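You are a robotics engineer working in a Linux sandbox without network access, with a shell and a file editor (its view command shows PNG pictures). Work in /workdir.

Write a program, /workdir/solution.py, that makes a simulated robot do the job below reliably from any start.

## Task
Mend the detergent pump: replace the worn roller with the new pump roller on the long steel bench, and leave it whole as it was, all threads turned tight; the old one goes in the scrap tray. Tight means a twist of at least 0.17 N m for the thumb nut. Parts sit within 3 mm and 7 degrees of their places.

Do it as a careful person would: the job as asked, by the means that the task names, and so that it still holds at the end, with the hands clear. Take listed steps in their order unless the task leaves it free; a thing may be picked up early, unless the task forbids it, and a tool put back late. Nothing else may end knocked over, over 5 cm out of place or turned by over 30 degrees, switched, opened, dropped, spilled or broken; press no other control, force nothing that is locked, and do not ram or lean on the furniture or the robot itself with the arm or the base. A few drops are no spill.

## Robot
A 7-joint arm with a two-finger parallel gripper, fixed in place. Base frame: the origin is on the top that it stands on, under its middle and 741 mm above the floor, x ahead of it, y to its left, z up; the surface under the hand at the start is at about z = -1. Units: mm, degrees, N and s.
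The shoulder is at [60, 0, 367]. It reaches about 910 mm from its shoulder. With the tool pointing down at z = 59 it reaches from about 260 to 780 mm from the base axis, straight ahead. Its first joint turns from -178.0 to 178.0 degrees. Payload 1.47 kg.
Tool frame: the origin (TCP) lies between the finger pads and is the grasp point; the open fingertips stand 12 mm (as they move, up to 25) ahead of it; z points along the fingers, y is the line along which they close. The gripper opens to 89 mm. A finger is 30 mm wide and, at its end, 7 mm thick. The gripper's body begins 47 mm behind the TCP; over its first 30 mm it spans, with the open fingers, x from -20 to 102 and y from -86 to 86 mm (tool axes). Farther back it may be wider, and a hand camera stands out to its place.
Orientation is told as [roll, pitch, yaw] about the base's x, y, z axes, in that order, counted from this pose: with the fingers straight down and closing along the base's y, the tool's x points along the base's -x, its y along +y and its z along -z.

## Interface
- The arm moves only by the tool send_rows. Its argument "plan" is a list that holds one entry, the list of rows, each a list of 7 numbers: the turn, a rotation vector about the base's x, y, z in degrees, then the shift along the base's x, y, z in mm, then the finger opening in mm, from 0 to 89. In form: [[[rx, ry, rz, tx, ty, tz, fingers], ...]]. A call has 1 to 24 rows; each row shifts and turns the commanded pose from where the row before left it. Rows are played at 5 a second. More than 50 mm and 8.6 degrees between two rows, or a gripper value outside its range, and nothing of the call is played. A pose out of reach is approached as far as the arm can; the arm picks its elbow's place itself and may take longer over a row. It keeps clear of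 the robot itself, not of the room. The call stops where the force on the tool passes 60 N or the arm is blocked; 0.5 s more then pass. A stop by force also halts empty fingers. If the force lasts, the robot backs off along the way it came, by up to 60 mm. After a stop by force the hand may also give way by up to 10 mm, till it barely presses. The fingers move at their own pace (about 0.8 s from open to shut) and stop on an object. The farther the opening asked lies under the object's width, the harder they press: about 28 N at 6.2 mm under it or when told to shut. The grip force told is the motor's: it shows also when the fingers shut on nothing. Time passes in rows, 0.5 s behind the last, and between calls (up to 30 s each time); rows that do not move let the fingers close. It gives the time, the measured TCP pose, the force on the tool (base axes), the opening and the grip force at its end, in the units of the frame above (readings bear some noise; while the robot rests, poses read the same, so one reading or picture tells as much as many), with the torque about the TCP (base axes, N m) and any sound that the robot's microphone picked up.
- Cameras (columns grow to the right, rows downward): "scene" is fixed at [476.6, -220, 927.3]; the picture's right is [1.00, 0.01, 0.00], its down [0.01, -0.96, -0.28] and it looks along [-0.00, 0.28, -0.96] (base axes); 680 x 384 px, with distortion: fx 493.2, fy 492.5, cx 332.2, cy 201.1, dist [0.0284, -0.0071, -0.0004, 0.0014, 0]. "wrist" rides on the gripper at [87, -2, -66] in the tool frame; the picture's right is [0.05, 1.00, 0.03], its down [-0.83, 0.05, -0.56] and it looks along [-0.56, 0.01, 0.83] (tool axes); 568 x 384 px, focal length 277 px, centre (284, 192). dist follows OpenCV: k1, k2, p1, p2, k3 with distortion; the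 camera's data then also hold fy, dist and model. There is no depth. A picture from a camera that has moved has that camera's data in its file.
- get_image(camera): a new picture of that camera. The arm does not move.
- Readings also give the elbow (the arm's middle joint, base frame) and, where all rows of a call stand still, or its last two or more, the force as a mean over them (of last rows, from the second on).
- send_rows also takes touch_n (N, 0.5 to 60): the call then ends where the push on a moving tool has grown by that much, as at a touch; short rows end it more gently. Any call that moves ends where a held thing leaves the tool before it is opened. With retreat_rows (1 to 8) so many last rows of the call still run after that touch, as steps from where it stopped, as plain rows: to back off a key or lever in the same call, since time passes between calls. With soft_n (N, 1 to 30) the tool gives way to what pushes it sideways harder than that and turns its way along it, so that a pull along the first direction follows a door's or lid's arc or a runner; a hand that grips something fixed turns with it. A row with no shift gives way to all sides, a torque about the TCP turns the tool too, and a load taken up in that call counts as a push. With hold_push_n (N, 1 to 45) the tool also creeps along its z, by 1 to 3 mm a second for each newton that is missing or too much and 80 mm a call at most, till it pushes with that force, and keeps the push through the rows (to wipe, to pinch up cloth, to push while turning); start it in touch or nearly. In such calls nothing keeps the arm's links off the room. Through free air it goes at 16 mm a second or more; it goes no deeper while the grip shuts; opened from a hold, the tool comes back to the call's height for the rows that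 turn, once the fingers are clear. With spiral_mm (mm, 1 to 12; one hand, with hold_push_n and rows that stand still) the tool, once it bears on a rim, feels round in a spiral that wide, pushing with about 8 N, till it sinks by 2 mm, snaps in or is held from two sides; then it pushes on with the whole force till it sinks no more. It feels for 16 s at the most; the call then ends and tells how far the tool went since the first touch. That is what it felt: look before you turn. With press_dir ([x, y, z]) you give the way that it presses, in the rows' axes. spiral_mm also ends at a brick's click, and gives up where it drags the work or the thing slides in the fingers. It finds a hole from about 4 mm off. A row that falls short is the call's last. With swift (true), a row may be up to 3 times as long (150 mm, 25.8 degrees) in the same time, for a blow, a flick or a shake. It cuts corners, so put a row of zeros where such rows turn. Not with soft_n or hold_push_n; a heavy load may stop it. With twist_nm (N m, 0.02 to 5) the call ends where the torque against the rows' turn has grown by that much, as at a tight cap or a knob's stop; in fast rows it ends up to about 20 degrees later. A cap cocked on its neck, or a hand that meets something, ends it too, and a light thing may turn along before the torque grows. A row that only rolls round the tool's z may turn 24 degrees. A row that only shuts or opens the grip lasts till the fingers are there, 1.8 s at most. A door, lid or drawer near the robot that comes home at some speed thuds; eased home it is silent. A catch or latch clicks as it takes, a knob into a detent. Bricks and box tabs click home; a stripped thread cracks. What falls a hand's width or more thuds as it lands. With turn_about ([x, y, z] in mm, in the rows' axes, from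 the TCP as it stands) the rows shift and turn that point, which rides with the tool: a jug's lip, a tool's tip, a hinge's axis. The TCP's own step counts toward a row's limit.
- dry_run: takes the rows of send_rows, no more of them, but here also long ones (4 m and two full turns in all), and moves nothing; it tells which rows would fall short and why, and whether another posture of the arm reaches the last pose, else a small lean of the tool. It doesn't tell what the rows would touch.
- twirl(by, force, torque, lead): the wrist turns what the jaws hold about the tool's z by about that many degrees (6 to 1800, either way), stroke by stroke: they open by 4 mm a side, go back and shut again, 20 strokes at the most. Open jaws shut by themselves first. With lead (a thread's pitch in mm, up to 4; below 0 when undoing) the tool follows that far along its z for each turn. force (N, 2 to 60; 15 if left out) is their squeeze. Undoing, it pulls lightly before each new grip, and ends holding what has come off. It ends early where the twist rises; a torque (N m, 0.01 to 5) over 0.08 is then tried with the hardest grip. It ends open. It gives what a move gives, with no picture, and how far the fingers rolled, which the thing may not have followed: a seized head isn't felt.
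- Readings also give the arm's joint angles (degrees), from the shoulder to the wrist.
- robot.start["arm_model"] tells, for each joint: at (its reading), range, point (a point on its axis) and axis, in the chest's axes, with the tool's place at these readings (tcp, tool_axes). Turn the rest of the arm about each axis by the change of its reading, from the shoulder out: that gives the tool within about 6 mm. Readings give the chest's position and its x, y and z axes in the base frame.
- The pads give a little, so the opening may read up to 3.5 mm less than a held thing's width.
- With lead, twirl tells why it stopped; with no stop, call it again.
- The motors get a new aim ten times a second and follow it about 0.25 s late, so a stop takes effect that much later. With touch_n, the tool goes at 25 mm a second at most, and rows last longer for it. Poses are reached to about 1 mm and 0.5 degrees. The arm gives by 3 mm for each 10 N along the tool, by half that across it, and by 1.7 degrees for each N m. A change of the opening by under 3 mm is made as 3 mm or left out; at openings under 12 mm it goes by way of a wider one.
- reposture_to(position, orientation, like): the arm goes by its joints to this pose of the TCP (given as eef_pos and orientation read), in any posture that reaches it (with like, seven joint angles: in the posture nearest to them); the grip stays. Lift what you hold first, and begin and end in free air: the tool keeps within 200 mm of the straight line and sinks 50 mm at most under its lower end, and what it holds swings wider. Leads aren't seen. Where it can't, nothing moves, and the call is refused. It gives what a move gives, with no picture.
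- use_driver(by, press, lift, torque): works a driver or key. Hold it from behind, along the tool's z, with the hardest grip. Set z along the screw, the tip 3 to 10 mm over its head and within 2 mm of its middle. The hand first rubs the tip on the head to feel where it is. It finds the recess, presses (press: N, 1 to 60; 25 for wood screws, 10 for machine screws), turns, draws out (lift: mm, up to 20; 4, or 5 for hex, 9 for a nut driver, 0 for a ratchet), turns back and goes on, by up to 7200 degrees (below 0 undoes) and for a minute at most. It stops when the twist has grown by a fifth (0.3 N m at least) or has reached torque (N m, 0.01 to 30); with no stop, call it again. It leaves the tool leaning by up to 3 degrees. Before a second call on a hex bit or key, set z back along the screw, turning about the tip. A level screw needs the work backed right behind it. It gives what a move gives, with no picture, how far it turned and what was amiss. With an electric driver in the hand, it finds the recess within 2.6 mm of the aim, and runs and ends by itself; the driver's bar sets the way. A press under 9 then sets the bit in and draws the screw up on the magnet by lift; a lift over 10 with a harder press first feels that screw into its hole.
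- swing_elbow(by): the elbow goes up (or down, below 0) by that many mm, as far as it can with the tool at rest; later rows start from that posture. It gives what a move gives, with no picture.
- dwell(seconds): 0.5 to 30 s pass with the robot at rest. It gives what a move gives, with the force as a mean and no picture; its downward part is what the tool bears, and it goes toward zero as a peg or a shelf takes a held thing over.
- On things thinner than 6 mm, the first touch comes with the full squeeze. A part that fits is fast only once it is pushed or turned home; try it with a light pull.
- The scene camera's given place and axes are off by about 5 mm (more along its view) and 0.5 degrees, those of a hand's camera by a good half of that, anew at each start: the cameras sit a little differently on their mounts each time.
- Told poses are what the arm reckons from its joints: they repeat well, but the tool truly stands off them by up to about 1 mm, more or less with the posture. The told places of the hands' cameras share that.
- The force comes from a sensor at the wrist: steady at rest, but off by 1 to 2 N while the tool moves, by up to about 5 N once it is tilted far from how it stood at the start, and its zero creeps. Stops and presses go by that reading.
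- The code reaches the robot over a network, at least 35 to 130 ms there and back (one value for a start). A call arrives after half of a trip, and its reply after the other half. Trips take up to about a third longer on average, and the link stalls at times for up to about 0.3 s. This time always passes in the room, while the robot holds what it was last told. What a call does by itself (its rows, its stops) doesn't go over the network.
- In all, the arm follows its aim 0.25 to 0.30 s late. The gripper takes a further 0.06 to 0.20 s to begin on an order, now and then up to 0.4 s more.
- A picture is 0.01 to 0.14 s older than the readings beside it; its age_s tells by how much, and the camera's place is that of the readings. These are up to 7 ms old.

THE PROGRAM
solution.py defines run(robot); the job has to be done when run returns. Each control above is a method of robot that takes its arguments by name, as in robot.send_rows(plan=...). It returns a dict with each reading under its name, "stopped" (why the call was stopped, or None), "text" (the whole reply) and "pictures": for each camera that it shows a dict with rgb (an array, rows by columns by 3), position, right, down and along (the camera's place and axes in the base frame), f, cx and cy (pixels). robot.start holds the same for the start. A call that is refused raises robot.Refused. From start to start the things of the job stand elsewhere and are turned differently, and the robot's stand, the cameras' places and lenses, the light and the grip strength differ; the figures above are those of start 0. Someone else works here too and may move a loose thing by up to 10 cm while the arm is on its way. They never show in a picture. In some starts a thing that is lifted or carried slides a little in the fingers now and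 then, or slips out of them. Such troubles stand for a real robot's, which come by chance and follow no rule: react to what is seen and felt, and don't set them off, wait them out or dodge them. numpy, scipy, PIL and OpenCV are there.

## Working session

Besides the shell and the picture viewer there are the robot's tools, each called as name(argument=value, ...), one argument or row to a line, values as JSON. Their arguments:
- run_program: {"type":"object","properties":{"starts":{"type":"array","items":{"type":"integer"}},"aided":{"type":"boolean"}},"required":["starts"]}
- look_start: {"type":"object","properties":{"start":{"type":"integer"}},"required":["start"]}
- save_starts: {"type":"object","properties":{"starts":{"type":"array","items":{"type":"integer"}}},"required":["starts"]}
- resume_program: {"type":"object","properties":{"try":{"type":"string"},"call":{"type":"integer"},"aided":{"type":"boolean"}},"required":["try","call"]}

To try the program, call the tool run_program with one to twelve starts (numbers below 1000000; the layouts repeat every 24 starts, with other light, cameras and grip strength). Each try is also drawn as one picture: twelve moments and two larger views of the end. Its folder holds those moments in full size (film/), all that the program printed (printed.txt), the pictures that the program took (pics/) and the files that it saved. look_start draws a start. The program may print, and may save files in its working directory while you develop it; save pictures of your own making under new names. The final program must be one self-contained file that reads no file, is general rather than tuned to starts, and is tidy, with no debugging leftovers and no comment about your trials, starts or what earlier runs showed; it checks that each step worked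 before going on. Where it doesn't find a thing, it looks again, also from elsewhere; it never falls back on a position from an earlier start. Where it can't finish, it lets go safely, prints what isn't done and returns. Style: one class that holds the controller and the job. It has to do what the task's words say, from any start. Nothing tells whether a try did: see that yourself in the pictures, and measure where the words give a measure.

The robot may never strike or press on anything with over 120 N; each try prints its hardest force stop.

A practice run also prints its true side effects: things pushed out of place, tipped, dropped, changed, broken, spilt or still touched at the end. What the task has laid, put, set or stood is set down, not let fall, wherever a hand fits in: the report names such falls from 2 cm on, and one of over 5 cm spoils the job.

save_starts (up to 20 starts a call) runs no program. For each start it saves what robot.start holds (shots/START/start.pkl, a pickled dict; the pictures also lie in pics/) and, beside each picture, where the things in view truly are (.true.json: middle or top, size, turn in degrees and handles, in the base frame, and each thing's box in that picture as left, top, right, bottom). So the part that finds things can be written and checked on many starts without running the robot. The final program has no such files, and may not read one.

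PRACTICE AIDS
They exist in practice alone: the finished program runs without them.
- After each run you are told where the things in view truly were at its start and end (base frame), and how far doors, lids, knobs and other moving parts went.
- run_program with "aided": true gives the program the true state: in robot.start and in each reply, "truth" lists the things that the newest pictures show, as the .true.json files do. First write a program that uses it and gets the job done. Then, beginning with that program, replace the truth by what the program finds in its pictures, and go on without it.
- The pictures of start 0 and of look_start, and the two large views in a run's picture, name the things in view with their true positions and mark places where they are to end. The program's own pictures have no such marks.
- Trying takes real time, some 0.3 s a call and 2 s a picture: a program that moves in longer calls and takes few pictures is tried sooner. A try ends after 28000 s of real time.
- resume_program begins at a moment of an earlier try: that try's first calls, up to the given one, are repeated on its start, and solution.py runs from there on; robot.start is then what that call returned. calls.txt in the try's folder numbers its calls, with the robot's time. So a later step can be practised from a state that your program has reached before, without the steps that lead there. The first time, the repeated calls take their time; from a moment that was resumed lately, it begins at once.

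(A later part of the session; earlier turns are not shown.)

run_program(
  starts=[28,33,5,20,15,18,21,1],
)

```text
start 28: the program ran to its end; ended at 43 s after 40 calls; force stops 0; side effects: none; picture: runs/008_start28/film.png
truly, at the start (base frame, mm): pump roller middle [107.0, 446.0, 49.0], turned 73.0 degrees; pump roller middle [54.0, 285.0, 4.0], turned 69.0 degrees; pump roller middle [80.0, 474.0, 49.0], turned 73.0 degrees; roller retainer middle [96.0, 470.0, 68.0], turned 73.0 degrees; pump cover middle [102.0, 468.0, 67.0], turned 73.0 degrees; thumb nut middle [85.0, 413.0, 92.0], turned 73.0 degrees; thumb nut middle [118.0, 523.0, 94.0], turned -76.0 degrees; worn roller middle [118.0, 483.0, 49.0], turned 73.0 degrees; scrap tray top [147.0, 603.0, -3.0], turned -127.0 degrees; ice cream tap middle [-260.0, 162.0, 57.0], turned 62.0 degrees; draw lever middle [-188.0, 280.0, 25.0], turned 64.0 degrees; draw lever middle [-268.0, 328.0, 25.0], turned 69.0 degrees; draw lever middle [-114.0, 234.0, 25.0], turned 47.0 degrees; pivot pin middle [-131.0, 328.0, 0.0], turned -34.0 degrees; leaflet middle [-464.0, 298.0, 125.0], turned 56.0 degrees; leaflet middle [-98.0, 595.0, 125.0], turned 56.0 degrees
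truly, at the end (base frame, mm): pump roller middle [107.0, 446.0, 49.0], turned 73.0 degrees; pump roller middle [54.0, 285.0, 4.0], turned 69.0 degrees; pump roller middle [80.0, 474.0, 49.0], turned 73.0 degrees; roller retainer middle [96.0, 470.0, 68.0], turned 73.0 degrees; pump cover middle [102.0, 468.0, 67.0], turned 73.0 degrees; thumb nut middle [85.0, 413.0, 92.0], turned 73.0 degrees; thumb nut middle [118.0, 523.0, 94.0], turned -76.0 degrees; worn roller middle [118.0, 483.0, 49.0], turned 73.0 degrees; scrap tray top [147.0, 603.0, -3.0], turned -127.0 degrees; detergent pump middle [111.0, 465.0, 41.0], turned 73.0 degrees; carbon cartridge middle [257.0, 388.0, 106.0], turned -75.0 degrees; scrap tray middle [147.0, 603.0, 7.0], turned -127.0 degrees; leaflet middle [-98.0, 595.0, 125.0], turned 56.0 degrees; pivot pin middle [-131.0, 328.0, 0.0], turned -34.0 degrees; pizza box left back ear middle [241.0, 684.0, -6.0], turned to 0.0 degrees (shut 90.0, open 0.0); pizza box left side middle [330.0, 624.0, -6.0], turned to 0.0 degrees (shut 90.0, open 0.0)
truly, parts that move: pizza box left back ear turns from 90 (shut) to 0 (open) degrees: 0 at the start, 0 to 0 on the way, 0 at the end; pizza box left side turns from 90 (shut) to 0 (open) degrees: 0 at the start, 0 to 0 on the way, 0 at the end; pizza box left front ear turns from 90 (shut) to 0 (open) degrees: 0 at the start, 0 to 0 on the way, 0 at the end; pizza box front wall turns from 90 (shut) to 0 (open) degrees: -0 at the start, -0 to -0 on the way, -0 at the end; pizza box left lid wing turns from 90 (shut) to 0 (open) degrees: 0 at the start, 0 to 0 on the way, 0 at the end

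start 33: the program crashed; ended at 4 s after 3 calls; force stops 0; side effects: none; picture: runs/008_start33/film.png
truly, at the start (base frame, mm): pump roller middle [112.0, 618.0, 58.0], turned 56.0 degrees; pump roller middle [61.0, 716.0, 11.0], turned 156.0 degrees; pump roller middle [93.0, 655.0, 58.0], turned 56.0 degrees; roller retainer middle [108.0, 645.0, 79.0], turned 56.0 degrees; pump cover middle [113.0, 642.0, 78.0], turned 56.0 degrees; thumb nut middle [79.0, 590.0, 105.0], turned 56.0 degrees; thumb nut middle [147.0, 693.0, 107.0], turned 169.0 degrees; worn roller middle [135.0, 652.0, 58.0], turned 57.0 degrees; scrap tray top [234.0, 766.0, 3.0], turned 69.0 degrees; draw lever middle [-213.0, 500.0, 31.0], turned 54.0 degrees; ice cream tap middle [-234.0, 319.0, 68.0], turned 79.0 degrees; draw lever middle [-139.0, 468.0, 31.0], turned 68.0 degrees; leaflet middle [-421.0, 450.0, 131.0], turned 59.0 degrees; pivot pin middle [-90.0, 495.0, 5.0], turned -31.0 degrees; draw lever middle [-40.0, 396.0, 31.0], turned 55.0 degrees; leaflet middle [-69.0, 763.0, 131.0], turned 59.0 degrees
truly, at the end (base frame, mm): pump roller middle [112.0, 618.0, 58.0], turned 56.0 degrees; pump roller middle [61.0, 716.0, 11.0], turned 156.0 degrees; pump roller middle [93.0, 655.0, 58.0], turned 56.0 degrees; roller retainer middle [108.0, 645.0, 79.0], turned 56.0 degrees; pump cover middle [113.0, 642.0, 78.0], turned 56.0 degrees; thumb nut middle [79.0, 590.0, 105.0], turned 56.0 degrees; thumb nut middle [147.0, 693.0, 107.0], turned 169.0 degrees; worn roller middle [135.0, 652.0, 58.0], turned 57.0 degrees; scrap tray top [234.0, 766.0, 3.0], turned 69.0 degrees; draw lever middle [-213.0, 500.0, 31.0], turned 54.0 degrees; ice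 cream tap middle [-234.0, 319.0, 68.0], turned 79.0 degrees; draw lever middle [-139.0, 468.0, 31.0], turned 68.0 degrees; leaflet middle [-421.0, 450.0, 131.0], turned 59.0 degrees; pivot pin middle [-90.0, 495.0, 5.0], turned -31.0 degrees; draw lever middle [-40.0, 396.0, 31.0], turned 55.0 degrees; leaflet middle [-69.0, 763.0, 131.0], turned 59.0 degrees
Traceback (most recent call last):
  File "solution.py", line 555, in run
    j=PumpRepair(robot); j.find_pump(); j.survey()
                         ~~~~~~~~~~~^^
  File "solution.py", line 519, in find_pump
    if any(self.spot_pump(origin, yaw) for _, origin, yaw in pump_candidates(view, (0, 0), 800)[:2]):
       ~~~^^^^^^^^^^^^^^^^^^^^^^^^^^^^^^^^^^^^^^^^^^^^^^^^^^^^^^^^^^^^^^^^^^^^^^^^^^^^^^^^^^^^^^^^^^
  File "solution.py", line 519, in <genexpr>
    if any(self.spot_pump(origin, yaw) for _, origin, yaw in pump_candidates(view, (0, 0), 800)[:2]):
           ~~~~~~~~~~~~~~^^^^^^^^^^^^^
  File "solution.py", line 501, in spot_pump
    self.fly(place, yaw)
    ~~~~~~~~^^^^^^^^^^^^
  File "solution.py", line 467, in fly
    self.go(point, heading if leg == legs else self.heading + turn / legs, step=48.0)
    ~~~~~~~^^^^^^^^^^^^^^^^^^^^^^^^^^^^^^^^^^^^^^^^^^^^^^^^^^^^^^^^^^^^^^^^^^^^^^^^^^
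  File "solution.py", line 453, in go
    raise RuntimeError(f"the arm did not get to {np.round(place)}: {stopped}")
RuntimeError: the arm did not get to [115. 640. 335.]: stopped in row 2: the arm was blocked (arm near the robot's body); the commanded pose is now the measured one

start 5: the program ran to its end; ended at 49 s after 41 calls; force stops 0; side effects: none; picture: runs/008_start5/film.png
truly, at the start (base frame, mm): pump roller middle [299.0, -552.0, 51.0], turned -73.0 degrees; pump roller middle [311.0, -591.0, 51.0], turned -73.0 degrees; pump roller middle [236.0, -408.0, 3.0], turned 74.0 degrees; roller retainer middle [322.0, -566.0, 71.0], turned -73.0 degrees; pump cover middle [316.0, -568.0, 70.0], turned -73.0 degrees; thumb nut middle [299.0, -509.0, 99.0], turned -128.0 degrees; thumb nut middle [334.0, -627.0, 98.0], turned -73.0 degrees; worn roller middle [339.0, -561.0, 51.0], turned -73.0 degrees; scrap tray top [261.0, -721.0, -5.0], turned -96.0 degrees; kitchen roll middle [45.0, -432.0, 106.0], turned -136.0 degrees; dish soap bottle middle [34.0, -595.0, 121.0], turned -59.0 degrees
truly, at the end (base frame, mm): pump roller middle [299.0, -552.0, 51.0], turned -73.0 degrees; pump roller middle [311.0, -591.0, 51.0], turned -73.0 degrees; pump roller middle [236.0, -408.0, 3.0], turned 74.0 degrees; roller retainer middle [322.0, -566.0, 71.0], turned -73.0 degrees; pump cover middle [316.0, -568.0, 70.0], turned -73.0 degrees; thumb nut middle [299.0, -509.0, 99.0], turned -128.0 degrees; thumb nut middle [334.0, -627.0, 98.0], turned -73.0 degrees; worn roller middle [339.0, -561.0, 51.0], turned -73.0 degrees; scrap tray top [261.0, -721.0, -5.0], turned -96.0 degrees; detergent pump middle [306.0, -571.0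, 43.0], turned -73.0 degrees; leaflet middle [513.0, -526.0, 124.0], turned -78.0 degrees; scrap tray middle [261.0, -721.0, 5.0], turned -96.0 degrees; dish soap bottle middle [34.0, -595.0, 121.0], turned -59.0 degrees; kitchen roll middle [45.0, -432.0, 106.0], turned -136.0 degrees; pivot pin middle [327.0, -312.0, -2.0], turned -171.0 degrees; pizza box left back ear middle [341.0, -831.0, -7.0], turned to 0.0 degrees (shut 90.0, open 0.0)
truly, parts that move: pizza box left back ear turns from 90 (shut) to 0 (open) degrees: 0 at the start, 0 to 0 on the way, 0 at the end; pizza box left side turns from 90 (shut) to 0 (open) degrees: 0 at the start, 0 to 0 on the way, 0 at the end; pizza box left front ear turns from 90 (shut) to 0 (open) degrees: 0 at the start, 0 to 0 on the way, 0 at the end; pizza box left lid wing turns from 90 (shut) to 0 (open) degrees: 0 at the start, 0 to 0 on the way, 0 at the end

start 20: the program ran to its end; ended at 44 s after 41 calls; force stops 0; side effects: none; picture: runs/008_start20/film.png
truly, at the start (base frame, mm): pump roller middle [242.0, 221.0, 51.0], turned 14.0 degrees; pump roller middle [412.0, 357.0, 6.0], turned 123.0 degrees; pump roller middle [253.0, 258.0, 51.0], turned 15.0 degrees; roller retainer middle [257.0, 242.0, 70.0], turned 15.0 degrees; pump cover middle [258.0, 237.0, 69.0], turned 15.0 degrees; thumb nut middle [202.0, 222.0, 96.0], turned 162.0 degrees; thumb nut middle [314.0, 251.0, 95.0], turned 15.0 degrees; worn roller middle [280.0, 231.0, 51.0], turned 15.0 degrees; scrap tray top [426.0, 187.0, -1.0], turned 28.0 degrees; leaflet middle [235.0, 475.0, 127.0], turned 11.0 degrees; detergent pump middle [261.0, 227.0, 44.0], turned 15.0 degrees; scrap tray middle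 [426.0, 187.0, 9.0], turned 28.0 degrees; pizza box left back ear middle [537.0, 297.0, -4.0], turned to 0.0 degrees (shut 90.0, open 0.0); pizza box left lid wing middle [525.0, 404.0, -4.0], turned to 0.0 degrees (shut 90.0, open 0.0); carbon cartridge middle [483.0, 26.0, 108.0], turned 118.0 degrees; pizza box left side middle [557.0, 192.0, -4.0], turned to 0.0 degrees (shut 90.0, open 0.0)
truly, at the end (base frame, mm): pump roller middle [242.0, 221.0, 51.0], turned 14.0 degrees; pump roller middle [412.0, 357.0, 6.0], turned 123.0 degrees; pump roller middle [253.0, 258.0, 51.0], turned 15.0 degrees; roller retainer middle [257.0, 242.0, 70.0], turned 15.0 degrees; pump cover middle [258.0, 237.0, 69.0], turned 15.0 degrees; thumb nut middle [202.0, 222.0, 96.0], turned 162.0 degrees; thumb nut middle [314.0, 251.0, 95.0], turned 15.0 degrees; worn roller middle [280.0, 231.0, 51.0], turned 15.0 degrees; scrap tray top [426.0, 187.0, -1.0], turned 28.0 degrees; detergent pump middle [261.0, 227.0, 44.0], turned 15.0 degrees; leaflet middle [235.0, 475.0, 127.0], turned 11.0 degrees; scrap tray middle [426.0, 187.0, 9.0], turned 28.0 degrees; pivot pin middle [48.0, 289.0, 2.0], turned -44.0 degrees; tumbler middle [307.0, -17.0, 41.0], turned -98.0 degrees; carbon cartridge middle [483.0, 26.0, 108.0], turned 118.0 degrees; draw lever middle [-23.0, 257.0, 27.0], turned 3.0 degrees
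truly, parts that move: pizza box left back ear turns from 90 (shut) to 0 (open) degrees: 0 at the start, 0 to 0 on the way, 0 at the end; pizza box left lid wing turns from 90 (shut) to 0 (open) degrees: 0 at the start, 0 to 0 on the way, 0 at the end; pizza box left side turns from 90 (shut) to 0 (open) degrees: 0 at the start, 0 to 0 on the way, 0 at the end; pizza box left front ear turns from 90 (shut) to 0 (open) degrees: 0 at the start, 0 to 0 on the way, 0 at the end

start 15: the program ran to its end; ended at 41 s after 39 calls; force stops 0; side effects: none; picture: runs/008_start15/film.png
truly, at the start (base frame, mm): pump roller middle [261.0, 471.0, 50.0], turned 29.0 degrees; pump roller middle [249.0, 357.0, 6.0], turned -150.0 degrees; pump roller middle [261.0, 510.0, 50.0], turned 29.0 degrees; roller retainer middle [269.0, 495.0, 69.0], turned 29.0 degrees; pump cover middle [272.0, 490.0, 68.0], turned 29.0 degrees; thumb nut middle [222.0, 462.0, 94.0], turned 29.0 degrees; thumb nut middle [322.0, 518.0, 94.0], turned -114.0 degrees; worn roller middle [294.0, 490.0, 50.0], turned 29.0 degrees; scrap tray top [366.0, 632.0, -1.0], turned -121.0 degrees; draw lever middle [-94.0, 439.0, 27.0], turned 85.0 degrees; draw lever middle [-18.0, 385.0, 27.0], turned 42.0 degrees; ice cream tap middle [-144.0, 296.0, 66.0], turned 52.0 degrees; pivot pin middle [18.0, 425.0, 1.0], turned -45.0 degrees; leaflet middle [134.0, 665.0, 127.0], turned 42.0 degrees; draw lever middle [33.0, 341.0, 27.0], turned 44.0 degrees; leaflet middle [-295.0, 471.0, 127.0], turned 42.0 degrees
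truly, at the end (base frame, mm): pump roller middle [261.0, 471.0, 50.0], turned 29.0 degrees; pump roller middle [249.0, 357.0, 6.0], turned -150.0 degrees; pump roller middle [261.0, 510.0, 50.0], turned 29.0 degrees; roller retainer middle [269.0, 495.0, 69.0], turned 29.0 degrees; pump cover middle [272.0, 490.0, 68.0], turned 29.0 degrees; thumb nut middle [222.0, 462.0, 94.0], turned 29.0 degrees; thumb nut middle [322.0, 518.0, 94.0], turned -114.0 degrees; worn roller middle [294.0, 490.0, 50.0], turned 29.0 degrees; scrap tray top [366.0, 632.0, -1.0], turned -121.0 degrees; detergent pump middle [277.0, 481.0, 43.0], turned 29.0 degrees; leaflet middle [134.0, 665.0, 127.0], turned 42.0 degrees; scrap tray middle [366.0, 632.0, 9.0], turned -121.0 degrees; carbon cartridge middle [511.0, 391.0, 108.0], turned -37.0 degrees; sediment cartridge middle [462.0, 283.0, 108.0], turned 164.0 degrees; pivot pin middle [18.0, 425.0, 1.0], turned -45.0 degrees; draw lever middle [33.0, 341.0, 27.0], turned 44.0 degrees
truly, parts that move: pizza box left side turns from 90 (shut) to 0 (open) degrees: 0 at the start, 0 to 0 on the way, 0 at the end; pizza box left front ear turns from 90 (shut) to 0 (open) degrees: 0 at the start, 0 to 0 on the way, 0 at the end; pizza box left back ear turns from 90 (shut) to 0 (open) degrees: 0 at the start, 0 to 0 on the way, 0 at the end; pizza box left lid wing turns from 90 (shut) to 0 (open) degrees: 0 at the start, 0 to 0 on the way, 0 at the end

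start 18: the program ran to its end; ended at 41 s after 40 calls; force stops 0; side effects: none; picture: runs/008_start18/film.png
truly, at the start (base frame, mm): pump roller middle [479.0, -375.0, 52.0], turned -65.0 degrees; pump roller middle [496.0, -412.0, 52.0], turned -65.0 degrees; pump roller middle [360.0, -308.0, 4.0], turned -121.0 degrees; roller retainer middle [504.0, -386.0, 72.0], turned -65.0 degrees; pump cover middle [498.0, -389.0, 71.0], turned -65.0 degrees; thumb nut middle [473.0, -333.0, 100.0], turned 163.0 degrees; thumb nut middle [524.0, -445.0, 100.0], turned 177.0 degrees; worn roller middle [520.0, -379.0, 52.0], turned -65.0 degrees; scrap tray top [593.0, -536.0, -4.0], turned 179.0 degrees; soda crystals tub middle [183.0, -376.0, 48.0], turned 60.0 degrees; kitchen roll middle [390.0, -623.0, 107.0], turned 15.0 degrees; detergent pump middle [488.0, -393.0, 44.0], turned -65.0 degrees; draw lever middle [345.0, -171.0, 24.0], turned -38.0 degrees; pivot pin middle [441.0, -154.0, -2.0], turned -138.0 degrees; drip tray middle [196.0, -103.0, 2.0], turned -37.0 degrees
truly, at the end (base frame, mm): pump roller middle [479.0, -375.0, 52.0], turned -65.0 degrees; pump roller middle [496.0, -412.0, 52.0], turned -65.0 degrees; pump roller middle [360.0, -308.0, 4.0], turned -121.0 degrees; roller retainer middle [504.0, -386.0, 72.0], turned -65.0 degrees; pump cover middle [499.0, -389.0, 71.0], turned -65.0 degrees; thumb nut middle [473.0, -333.0, 100.0], turned 163.0 degrees; thumb nut middle [524.0, -445.0, 100.0], turned 177.0 degrees; worn roller middle [520.0, -379.0, 52.0], turned -65.0 degrees; scrap tray top [593.0, -536.0, -4.0], turned 179.0 degrees; detergent pump middle [488.0, -393.0, 44.0], turned -65.0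 degrees; scrap tray middle [593.0, -536.0, 6.0], turned 179.0 degrees; kitchen roll middle [390.0, -623.0, 107.0], turned 15.0 degrees; leaflet middle [712.0, -251.0, 125.0], turned -55.0 degrees; pivot pin middle [441.0, -154.0, -2.0], turned -138.0 degrees; draw lever middle [345.0, -171.0, 24.0], turned -38.0 degrees; pizza box left back ear middle [651.0, -617.0, -6.0], turned to 0.0 degrees (shut 90.0, open 0.0)
truly, parts that move: pizza box left front ear turns from 90 (shut) to 0 (open) degrees: 0 at the start, 0 to 0 on the way, 0 at the end; pizza box left side turns from 90 (shut) to 0 (open) degrees: 0 at the start, 0 to 0 on the way, 0 at the end; pizza box left back ear turns from 90 (shut) to 0 (open) degrees: 0 at the start, 0 to 0 on the way, 0 at the end; pizza box left lid wing turns from 90 (shut) to 0 (open) degrees: 0 at the start, 0 to 0 on the way, 0 at the end

start 21: the program ran to its end; ended at 45 s after 40 calls; force stops 0; side effects: none; picture: runs/008_start21/film.png
truly, at the start (base frame, mm): pump roller middle [136.0, 292.0, 10.0], turned -85.0 degrees; pump roller middle [185.0, 480.0, 55.0], turned 46.0 degrees; pump roller middle [146.0, 490.0, 55.0], turned 46.0 degrees; roller retainer middle [159.0, 478.0, 75.0], turned 46.0 degrees; pump cover middle [163.0, 474.0, 74.0], turned 46.0 degrees; thumb nut middle [122.0, 431.0, 100.0], turned 46.0 degrees; thumb nut middle [204.0, 517.0, 100.0], turned 46.0 degrees; worn roller middle [157.0, 452.0, 55.0], turned 46.0 degrees; scrap tray top [296.0, 551.0, 2.0], turned -104.0 degrees; carbon cartridge middle [290.0, 273.0, 111.0], turned -143.0 degrees; detergent pump middle [170.0, 467.0, 48.0], turned 46.0 degrees; tumbler middle [408.0, 387.0,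 44.0], turned -148.0 degrees; scrap tray middle [296.0, 551.0, 12.0], turned -104.0 degrees; pizza box left side middle [407.0, 604.0, 0.0], turned to 0.0 degrees (shut 90.0, open 0.0); leaflet middle [6.0, 602.0, 131.0], turned 50.0 degrees; pizza box left front ear middle [490.0, 533.0, 0.0], turned to 0.0 degrees (shut 90.0, open 0.0)
truly, at the end (base frame, mm): pump roller middle [136.0, 292.0, 10.0], turned -85.0 degrees; pump roller middle [185.0, 480.0, 55.0], turned 46.0 degrees; pump roller middle [146.0, 490.0, 55.0], turned 46.0 degrees; roller retainer middle [159.0, 478.0, 75.0], turned 46.0 degrees; pump cover middle [163.0, 474.0, 74.0], turned 46.0 degrees; thumb nut middle [122.0, 431.0, 100.0], turned 46.0 degrees; thumb nut middle [204.0, 517.0, 100.0], turned 46.0 degrees; worn roller middle [157.0, 452.0, 55.0], turned 46.0 degrees; scrap tray top [296.0, 551.0, 2.0], turned -104.0 degrees; detergent pump middle [170.0, 467.0, 48.0], turned 46.0 degrees; leaflet middle [6.0, 602.0, 131.0], turned 50.0 degrees; scrap tray middle [296.0, 551.0, 12.0], turned -104.0 degrees; carbon cartridge middle [290.0, 273.0, 111.0], turned -143.0 degrees; tumbler middle [408.0, 387.0, 44.0], turned -148.0 degrees; pivot pin middle [-97.0, 365.0, 5.0], turned -37.0 degrees; pizza box left back ear middle [326.0, 675.0, 0.0], turned to 0.0 degrees (shut 90.0, open 0.0)
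truly, parts that move: pizza box left side turns from 90 (shut) to 0 (open) degrees: 0 at the start, 0 to 0 on the way, 0 at the end; pizza box left front ear turns from 90 (shut) to 0 (open) degrees: 0 at the start, 0 to 0 on the way, 0 at the end; pizza box left back ear turns from 90 (shut) to 0 (open) degrees: 0 at the start, 0 to 0 on the way, 0 at the end; pizza box left lid wing turns from 90 (shut) to 0 (open) degrees: 0 at the start, 0 to 0 on the way, 0 at the end

start 1: the program ran to its end; ended at 46 s after 40 calls; force stops 0; side effects: none; picture: runs/008_start1/film.png
truly, at the start (base frame, mm): pump roller middle [451.0, 343.0, 52.0], turned 28.0 degrees; pump roller middle [485.0, 362.0, 52.0], turned 28.0 degrees; pump roller middle [640.0, 342.0, 7.0], turned 160.0 degrees; roller retainer middle [460.0, 368.0, 71.0], turned 28.0 degrees; pump cover middle [463.0, 362.0, 70.0], turned 28.0 degrees; thumb nut middle [412.0, 335.0, 97.0], turned -47.0 degrees; thumb nut middle [514.0, 390.0, 96.0], turned 28.0 degrees; worn roller middle [452.0, 382.0, 52.0], turned 28.0 degrees; scrap tray top [607.0, 445.0, 0.0], turned 23.0 degrees; draw lever middle [159.0, 397.0, 28.0], turned 13.0 degrees; draw lever middle [142.0, 460.0, 28.0], turned 10.0 degrees; ice cream tap middle [15.0, 355.0, 69.0], turned 13.0 degrees; pivot pin middle [204.0, 429.0, 2.0], turned -75.0 degrees; draw lever middle [175.0, 333.0, 28.0], turned -2.0 degrees; dish soap bottle middle [287.0, 208.0, 126.0], turned -95.0 degrees; leaflet middle [426.0, 571.0, 129.0], turned 13.0 degrees
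truly, at the end (base frame, mm): pump roller middle [451.0, 343.0, 52.0], turned 28.0 degrees; pump roller middle [485.0, 362.0, 52.0], turned 28.0 degrees; pump roller middle [640.0, 342.0, 7.0], turned 160.0 degrees; roller retainer middle [460.0, 368.0, 71.0], turned 28.0 degrees; pump cover middle [463.0, 362.0, 70.0], turned 28.0 degrees; thumb nut middle [412.0, 335.0, 97.0], turned -47.0 degrees; thumb nut middle [514.0, 390.0, 96.0], turned 28.0 degrees; worn roller middle [452.0, 382.0, 52.0], turned 28.0 degrees; scrap tray top [607.0, 445.0, 0.0], turned 23.0 degrees; detergent pump middle [467.0, 353.0, 45.0], turned 28.0 degrees; leaflet middle [426.0, 571.0, 129.0], turned 13.0 degrees; scrap tray middle [607.0, 445.0, 10.0], turned 23.0 degrees; dish soap bottle middle [287.0, 208.0, 126.0], turned -95.0 degrees; carbon cartridge middle [477.0, 110.0, 109.0], turned 97.0 degrees; pivot pin middle [204.0, 429.0, 2.0], turned -75.0 degrees; pizza box left back ear middle [735.0, 406.0, -2.0], turned to 0.0 degrees (shut 90.0, open 0.0)
truly, parts that move: pizza box left side turns from 90 (shut) to 0 (open) degrees: 0 at the start, 0 to 0 on the way, 0 at the end; pizza box left front ear turns from 90 (shut) to 0 (open) degrees: 0 at the start, 0 to 0 on the way, 0 at the end; pizza box left back ear turns from 90 (shut) to 0 (open) degrees: 0 at the start, 0 to 0 on the way, 0 at the end; pizza box left lid wing turns from 90 (shut) to 0 (open) degrees: 0 at the start, 0 to 0 on the way, 0 at the end
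```

```bash
cd /workdir/runs; for d in $(ls -d * | tail -8); do echo $d $(stat -c %y $d/solution.py $d/log.txt | cut -c12-19); cat $d/log.txt | sed 's/np.float64//g' | cut -c1-200; done
```

```text
008_start1 05:45:29 05:46:05
spot [0.92, 0.81]
far 0.84 [463.2, 363.06, -5.23] 28.15 0.97 [1.28, 0.24, 0.03, 0.0, -0.02, 0.05]
near 0.8 [462.73, 362.72, -5.12] 28.3 0.97 [0.65, 0.75, 0.13, -0.06, -0.13, 0.2]
touch [0.87, 1.28, 2.38] 44.5
008_start15 05:45:10 05:45:44
spot [0.91, 0.8]
far 0.86 [271.93, 489.71, -2.63] 29.06 0.96 [-0.2, 1.73, 2.81, 0.4, 0.17, -0.23]
near 0.8 [272.09, 489.98, -2.6] 29.0 0.96 [0.68, 1.91, 2.9, 0.36, 0.3, -0.26]
touch [0.31, -0.78, -1.59] 40.0
008_start18 05:45:26 05:45:59
spot [0.87, 0.77]
far 0.82 [498.92, -389.71, 0.89] 294.56 1.03 [-0.58, 0.1, 2.6, 0.06, 0.3, -0.06]
near 0.78 [498.71, -389.4, 0.87] 294.76 1.03 [-1.08, 0.42, 2.84, 0.0, 0.21, 0.06]
touch [-0.71, -0.1, -6.97] 40.5
008_start20 05:45:47 05:46:22
spot [0.85, 0.76, 0.11, 0.12]
far 0.84 [259.18, 235.59, -8.86] 14.4 0.97 [-0.47, 1.82, 0.68, 0.03, 0.18, 0.28]
near 0.81 [258.67, 236.04, -10.19] 14.59 0.97 [-0.58, 1.94, 0.25, -0.05, 0.15, 0.41]
touch [0.13, 0.66, 5.72] 42.6
008_start21 05:45:29 05:46:05
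spot [0.88, 0.8]
far 0.85 [163.9, 473.91, -2.23] 46.07 0.99 [-2.17, 0.51, 1.92, -0.13, -0.09, -0.04]
near 0.8 [163.18, 473.95, -3.2] 46.24 0.99 [-3.16, 0.85, 1.62, -0.22, -0.23, 0.04]
touch [0.72, 0.95, 2.39] 43.1
008_start28 05:45:26 05:46:00
spot [0.86, 0.75]
far 0.86 [101.57, 467.05, -4.98] 73.52 0.96 [-1.53, -0.19, -0.11, -0.02, 0.1, -0.12]
near 0.81 [101.67, 467.13, -5.16] 73.39 0.96 [-1.27, 0.42, 0.21, -0.14, 0.16, -0.19]
touch [0.13, 0.17, -1.16] 42.1
008_start33 05:45:05
008_start5 05:45:45 05:46:23
spot [0.88, 0.77, 0.15, 0.13]
far 0.85 [316.47, -568.01, -7.53] 286.68 1.03 [-2.37, -1.73, -3.82, 0.04, -0.11, 0.12]
near 0.81 [316.41, -567.95, -7.8] 286.73 1.03 [-2.86, -1.34, -3.44, -0.05, -0.17, 0.11]
touch [-0.01, -0.25, -0.08] 47.8stat: cannot statx '008_start33/log.txt': No such file or directory
cat: 008_start33/log.txt: No such file or directory
```

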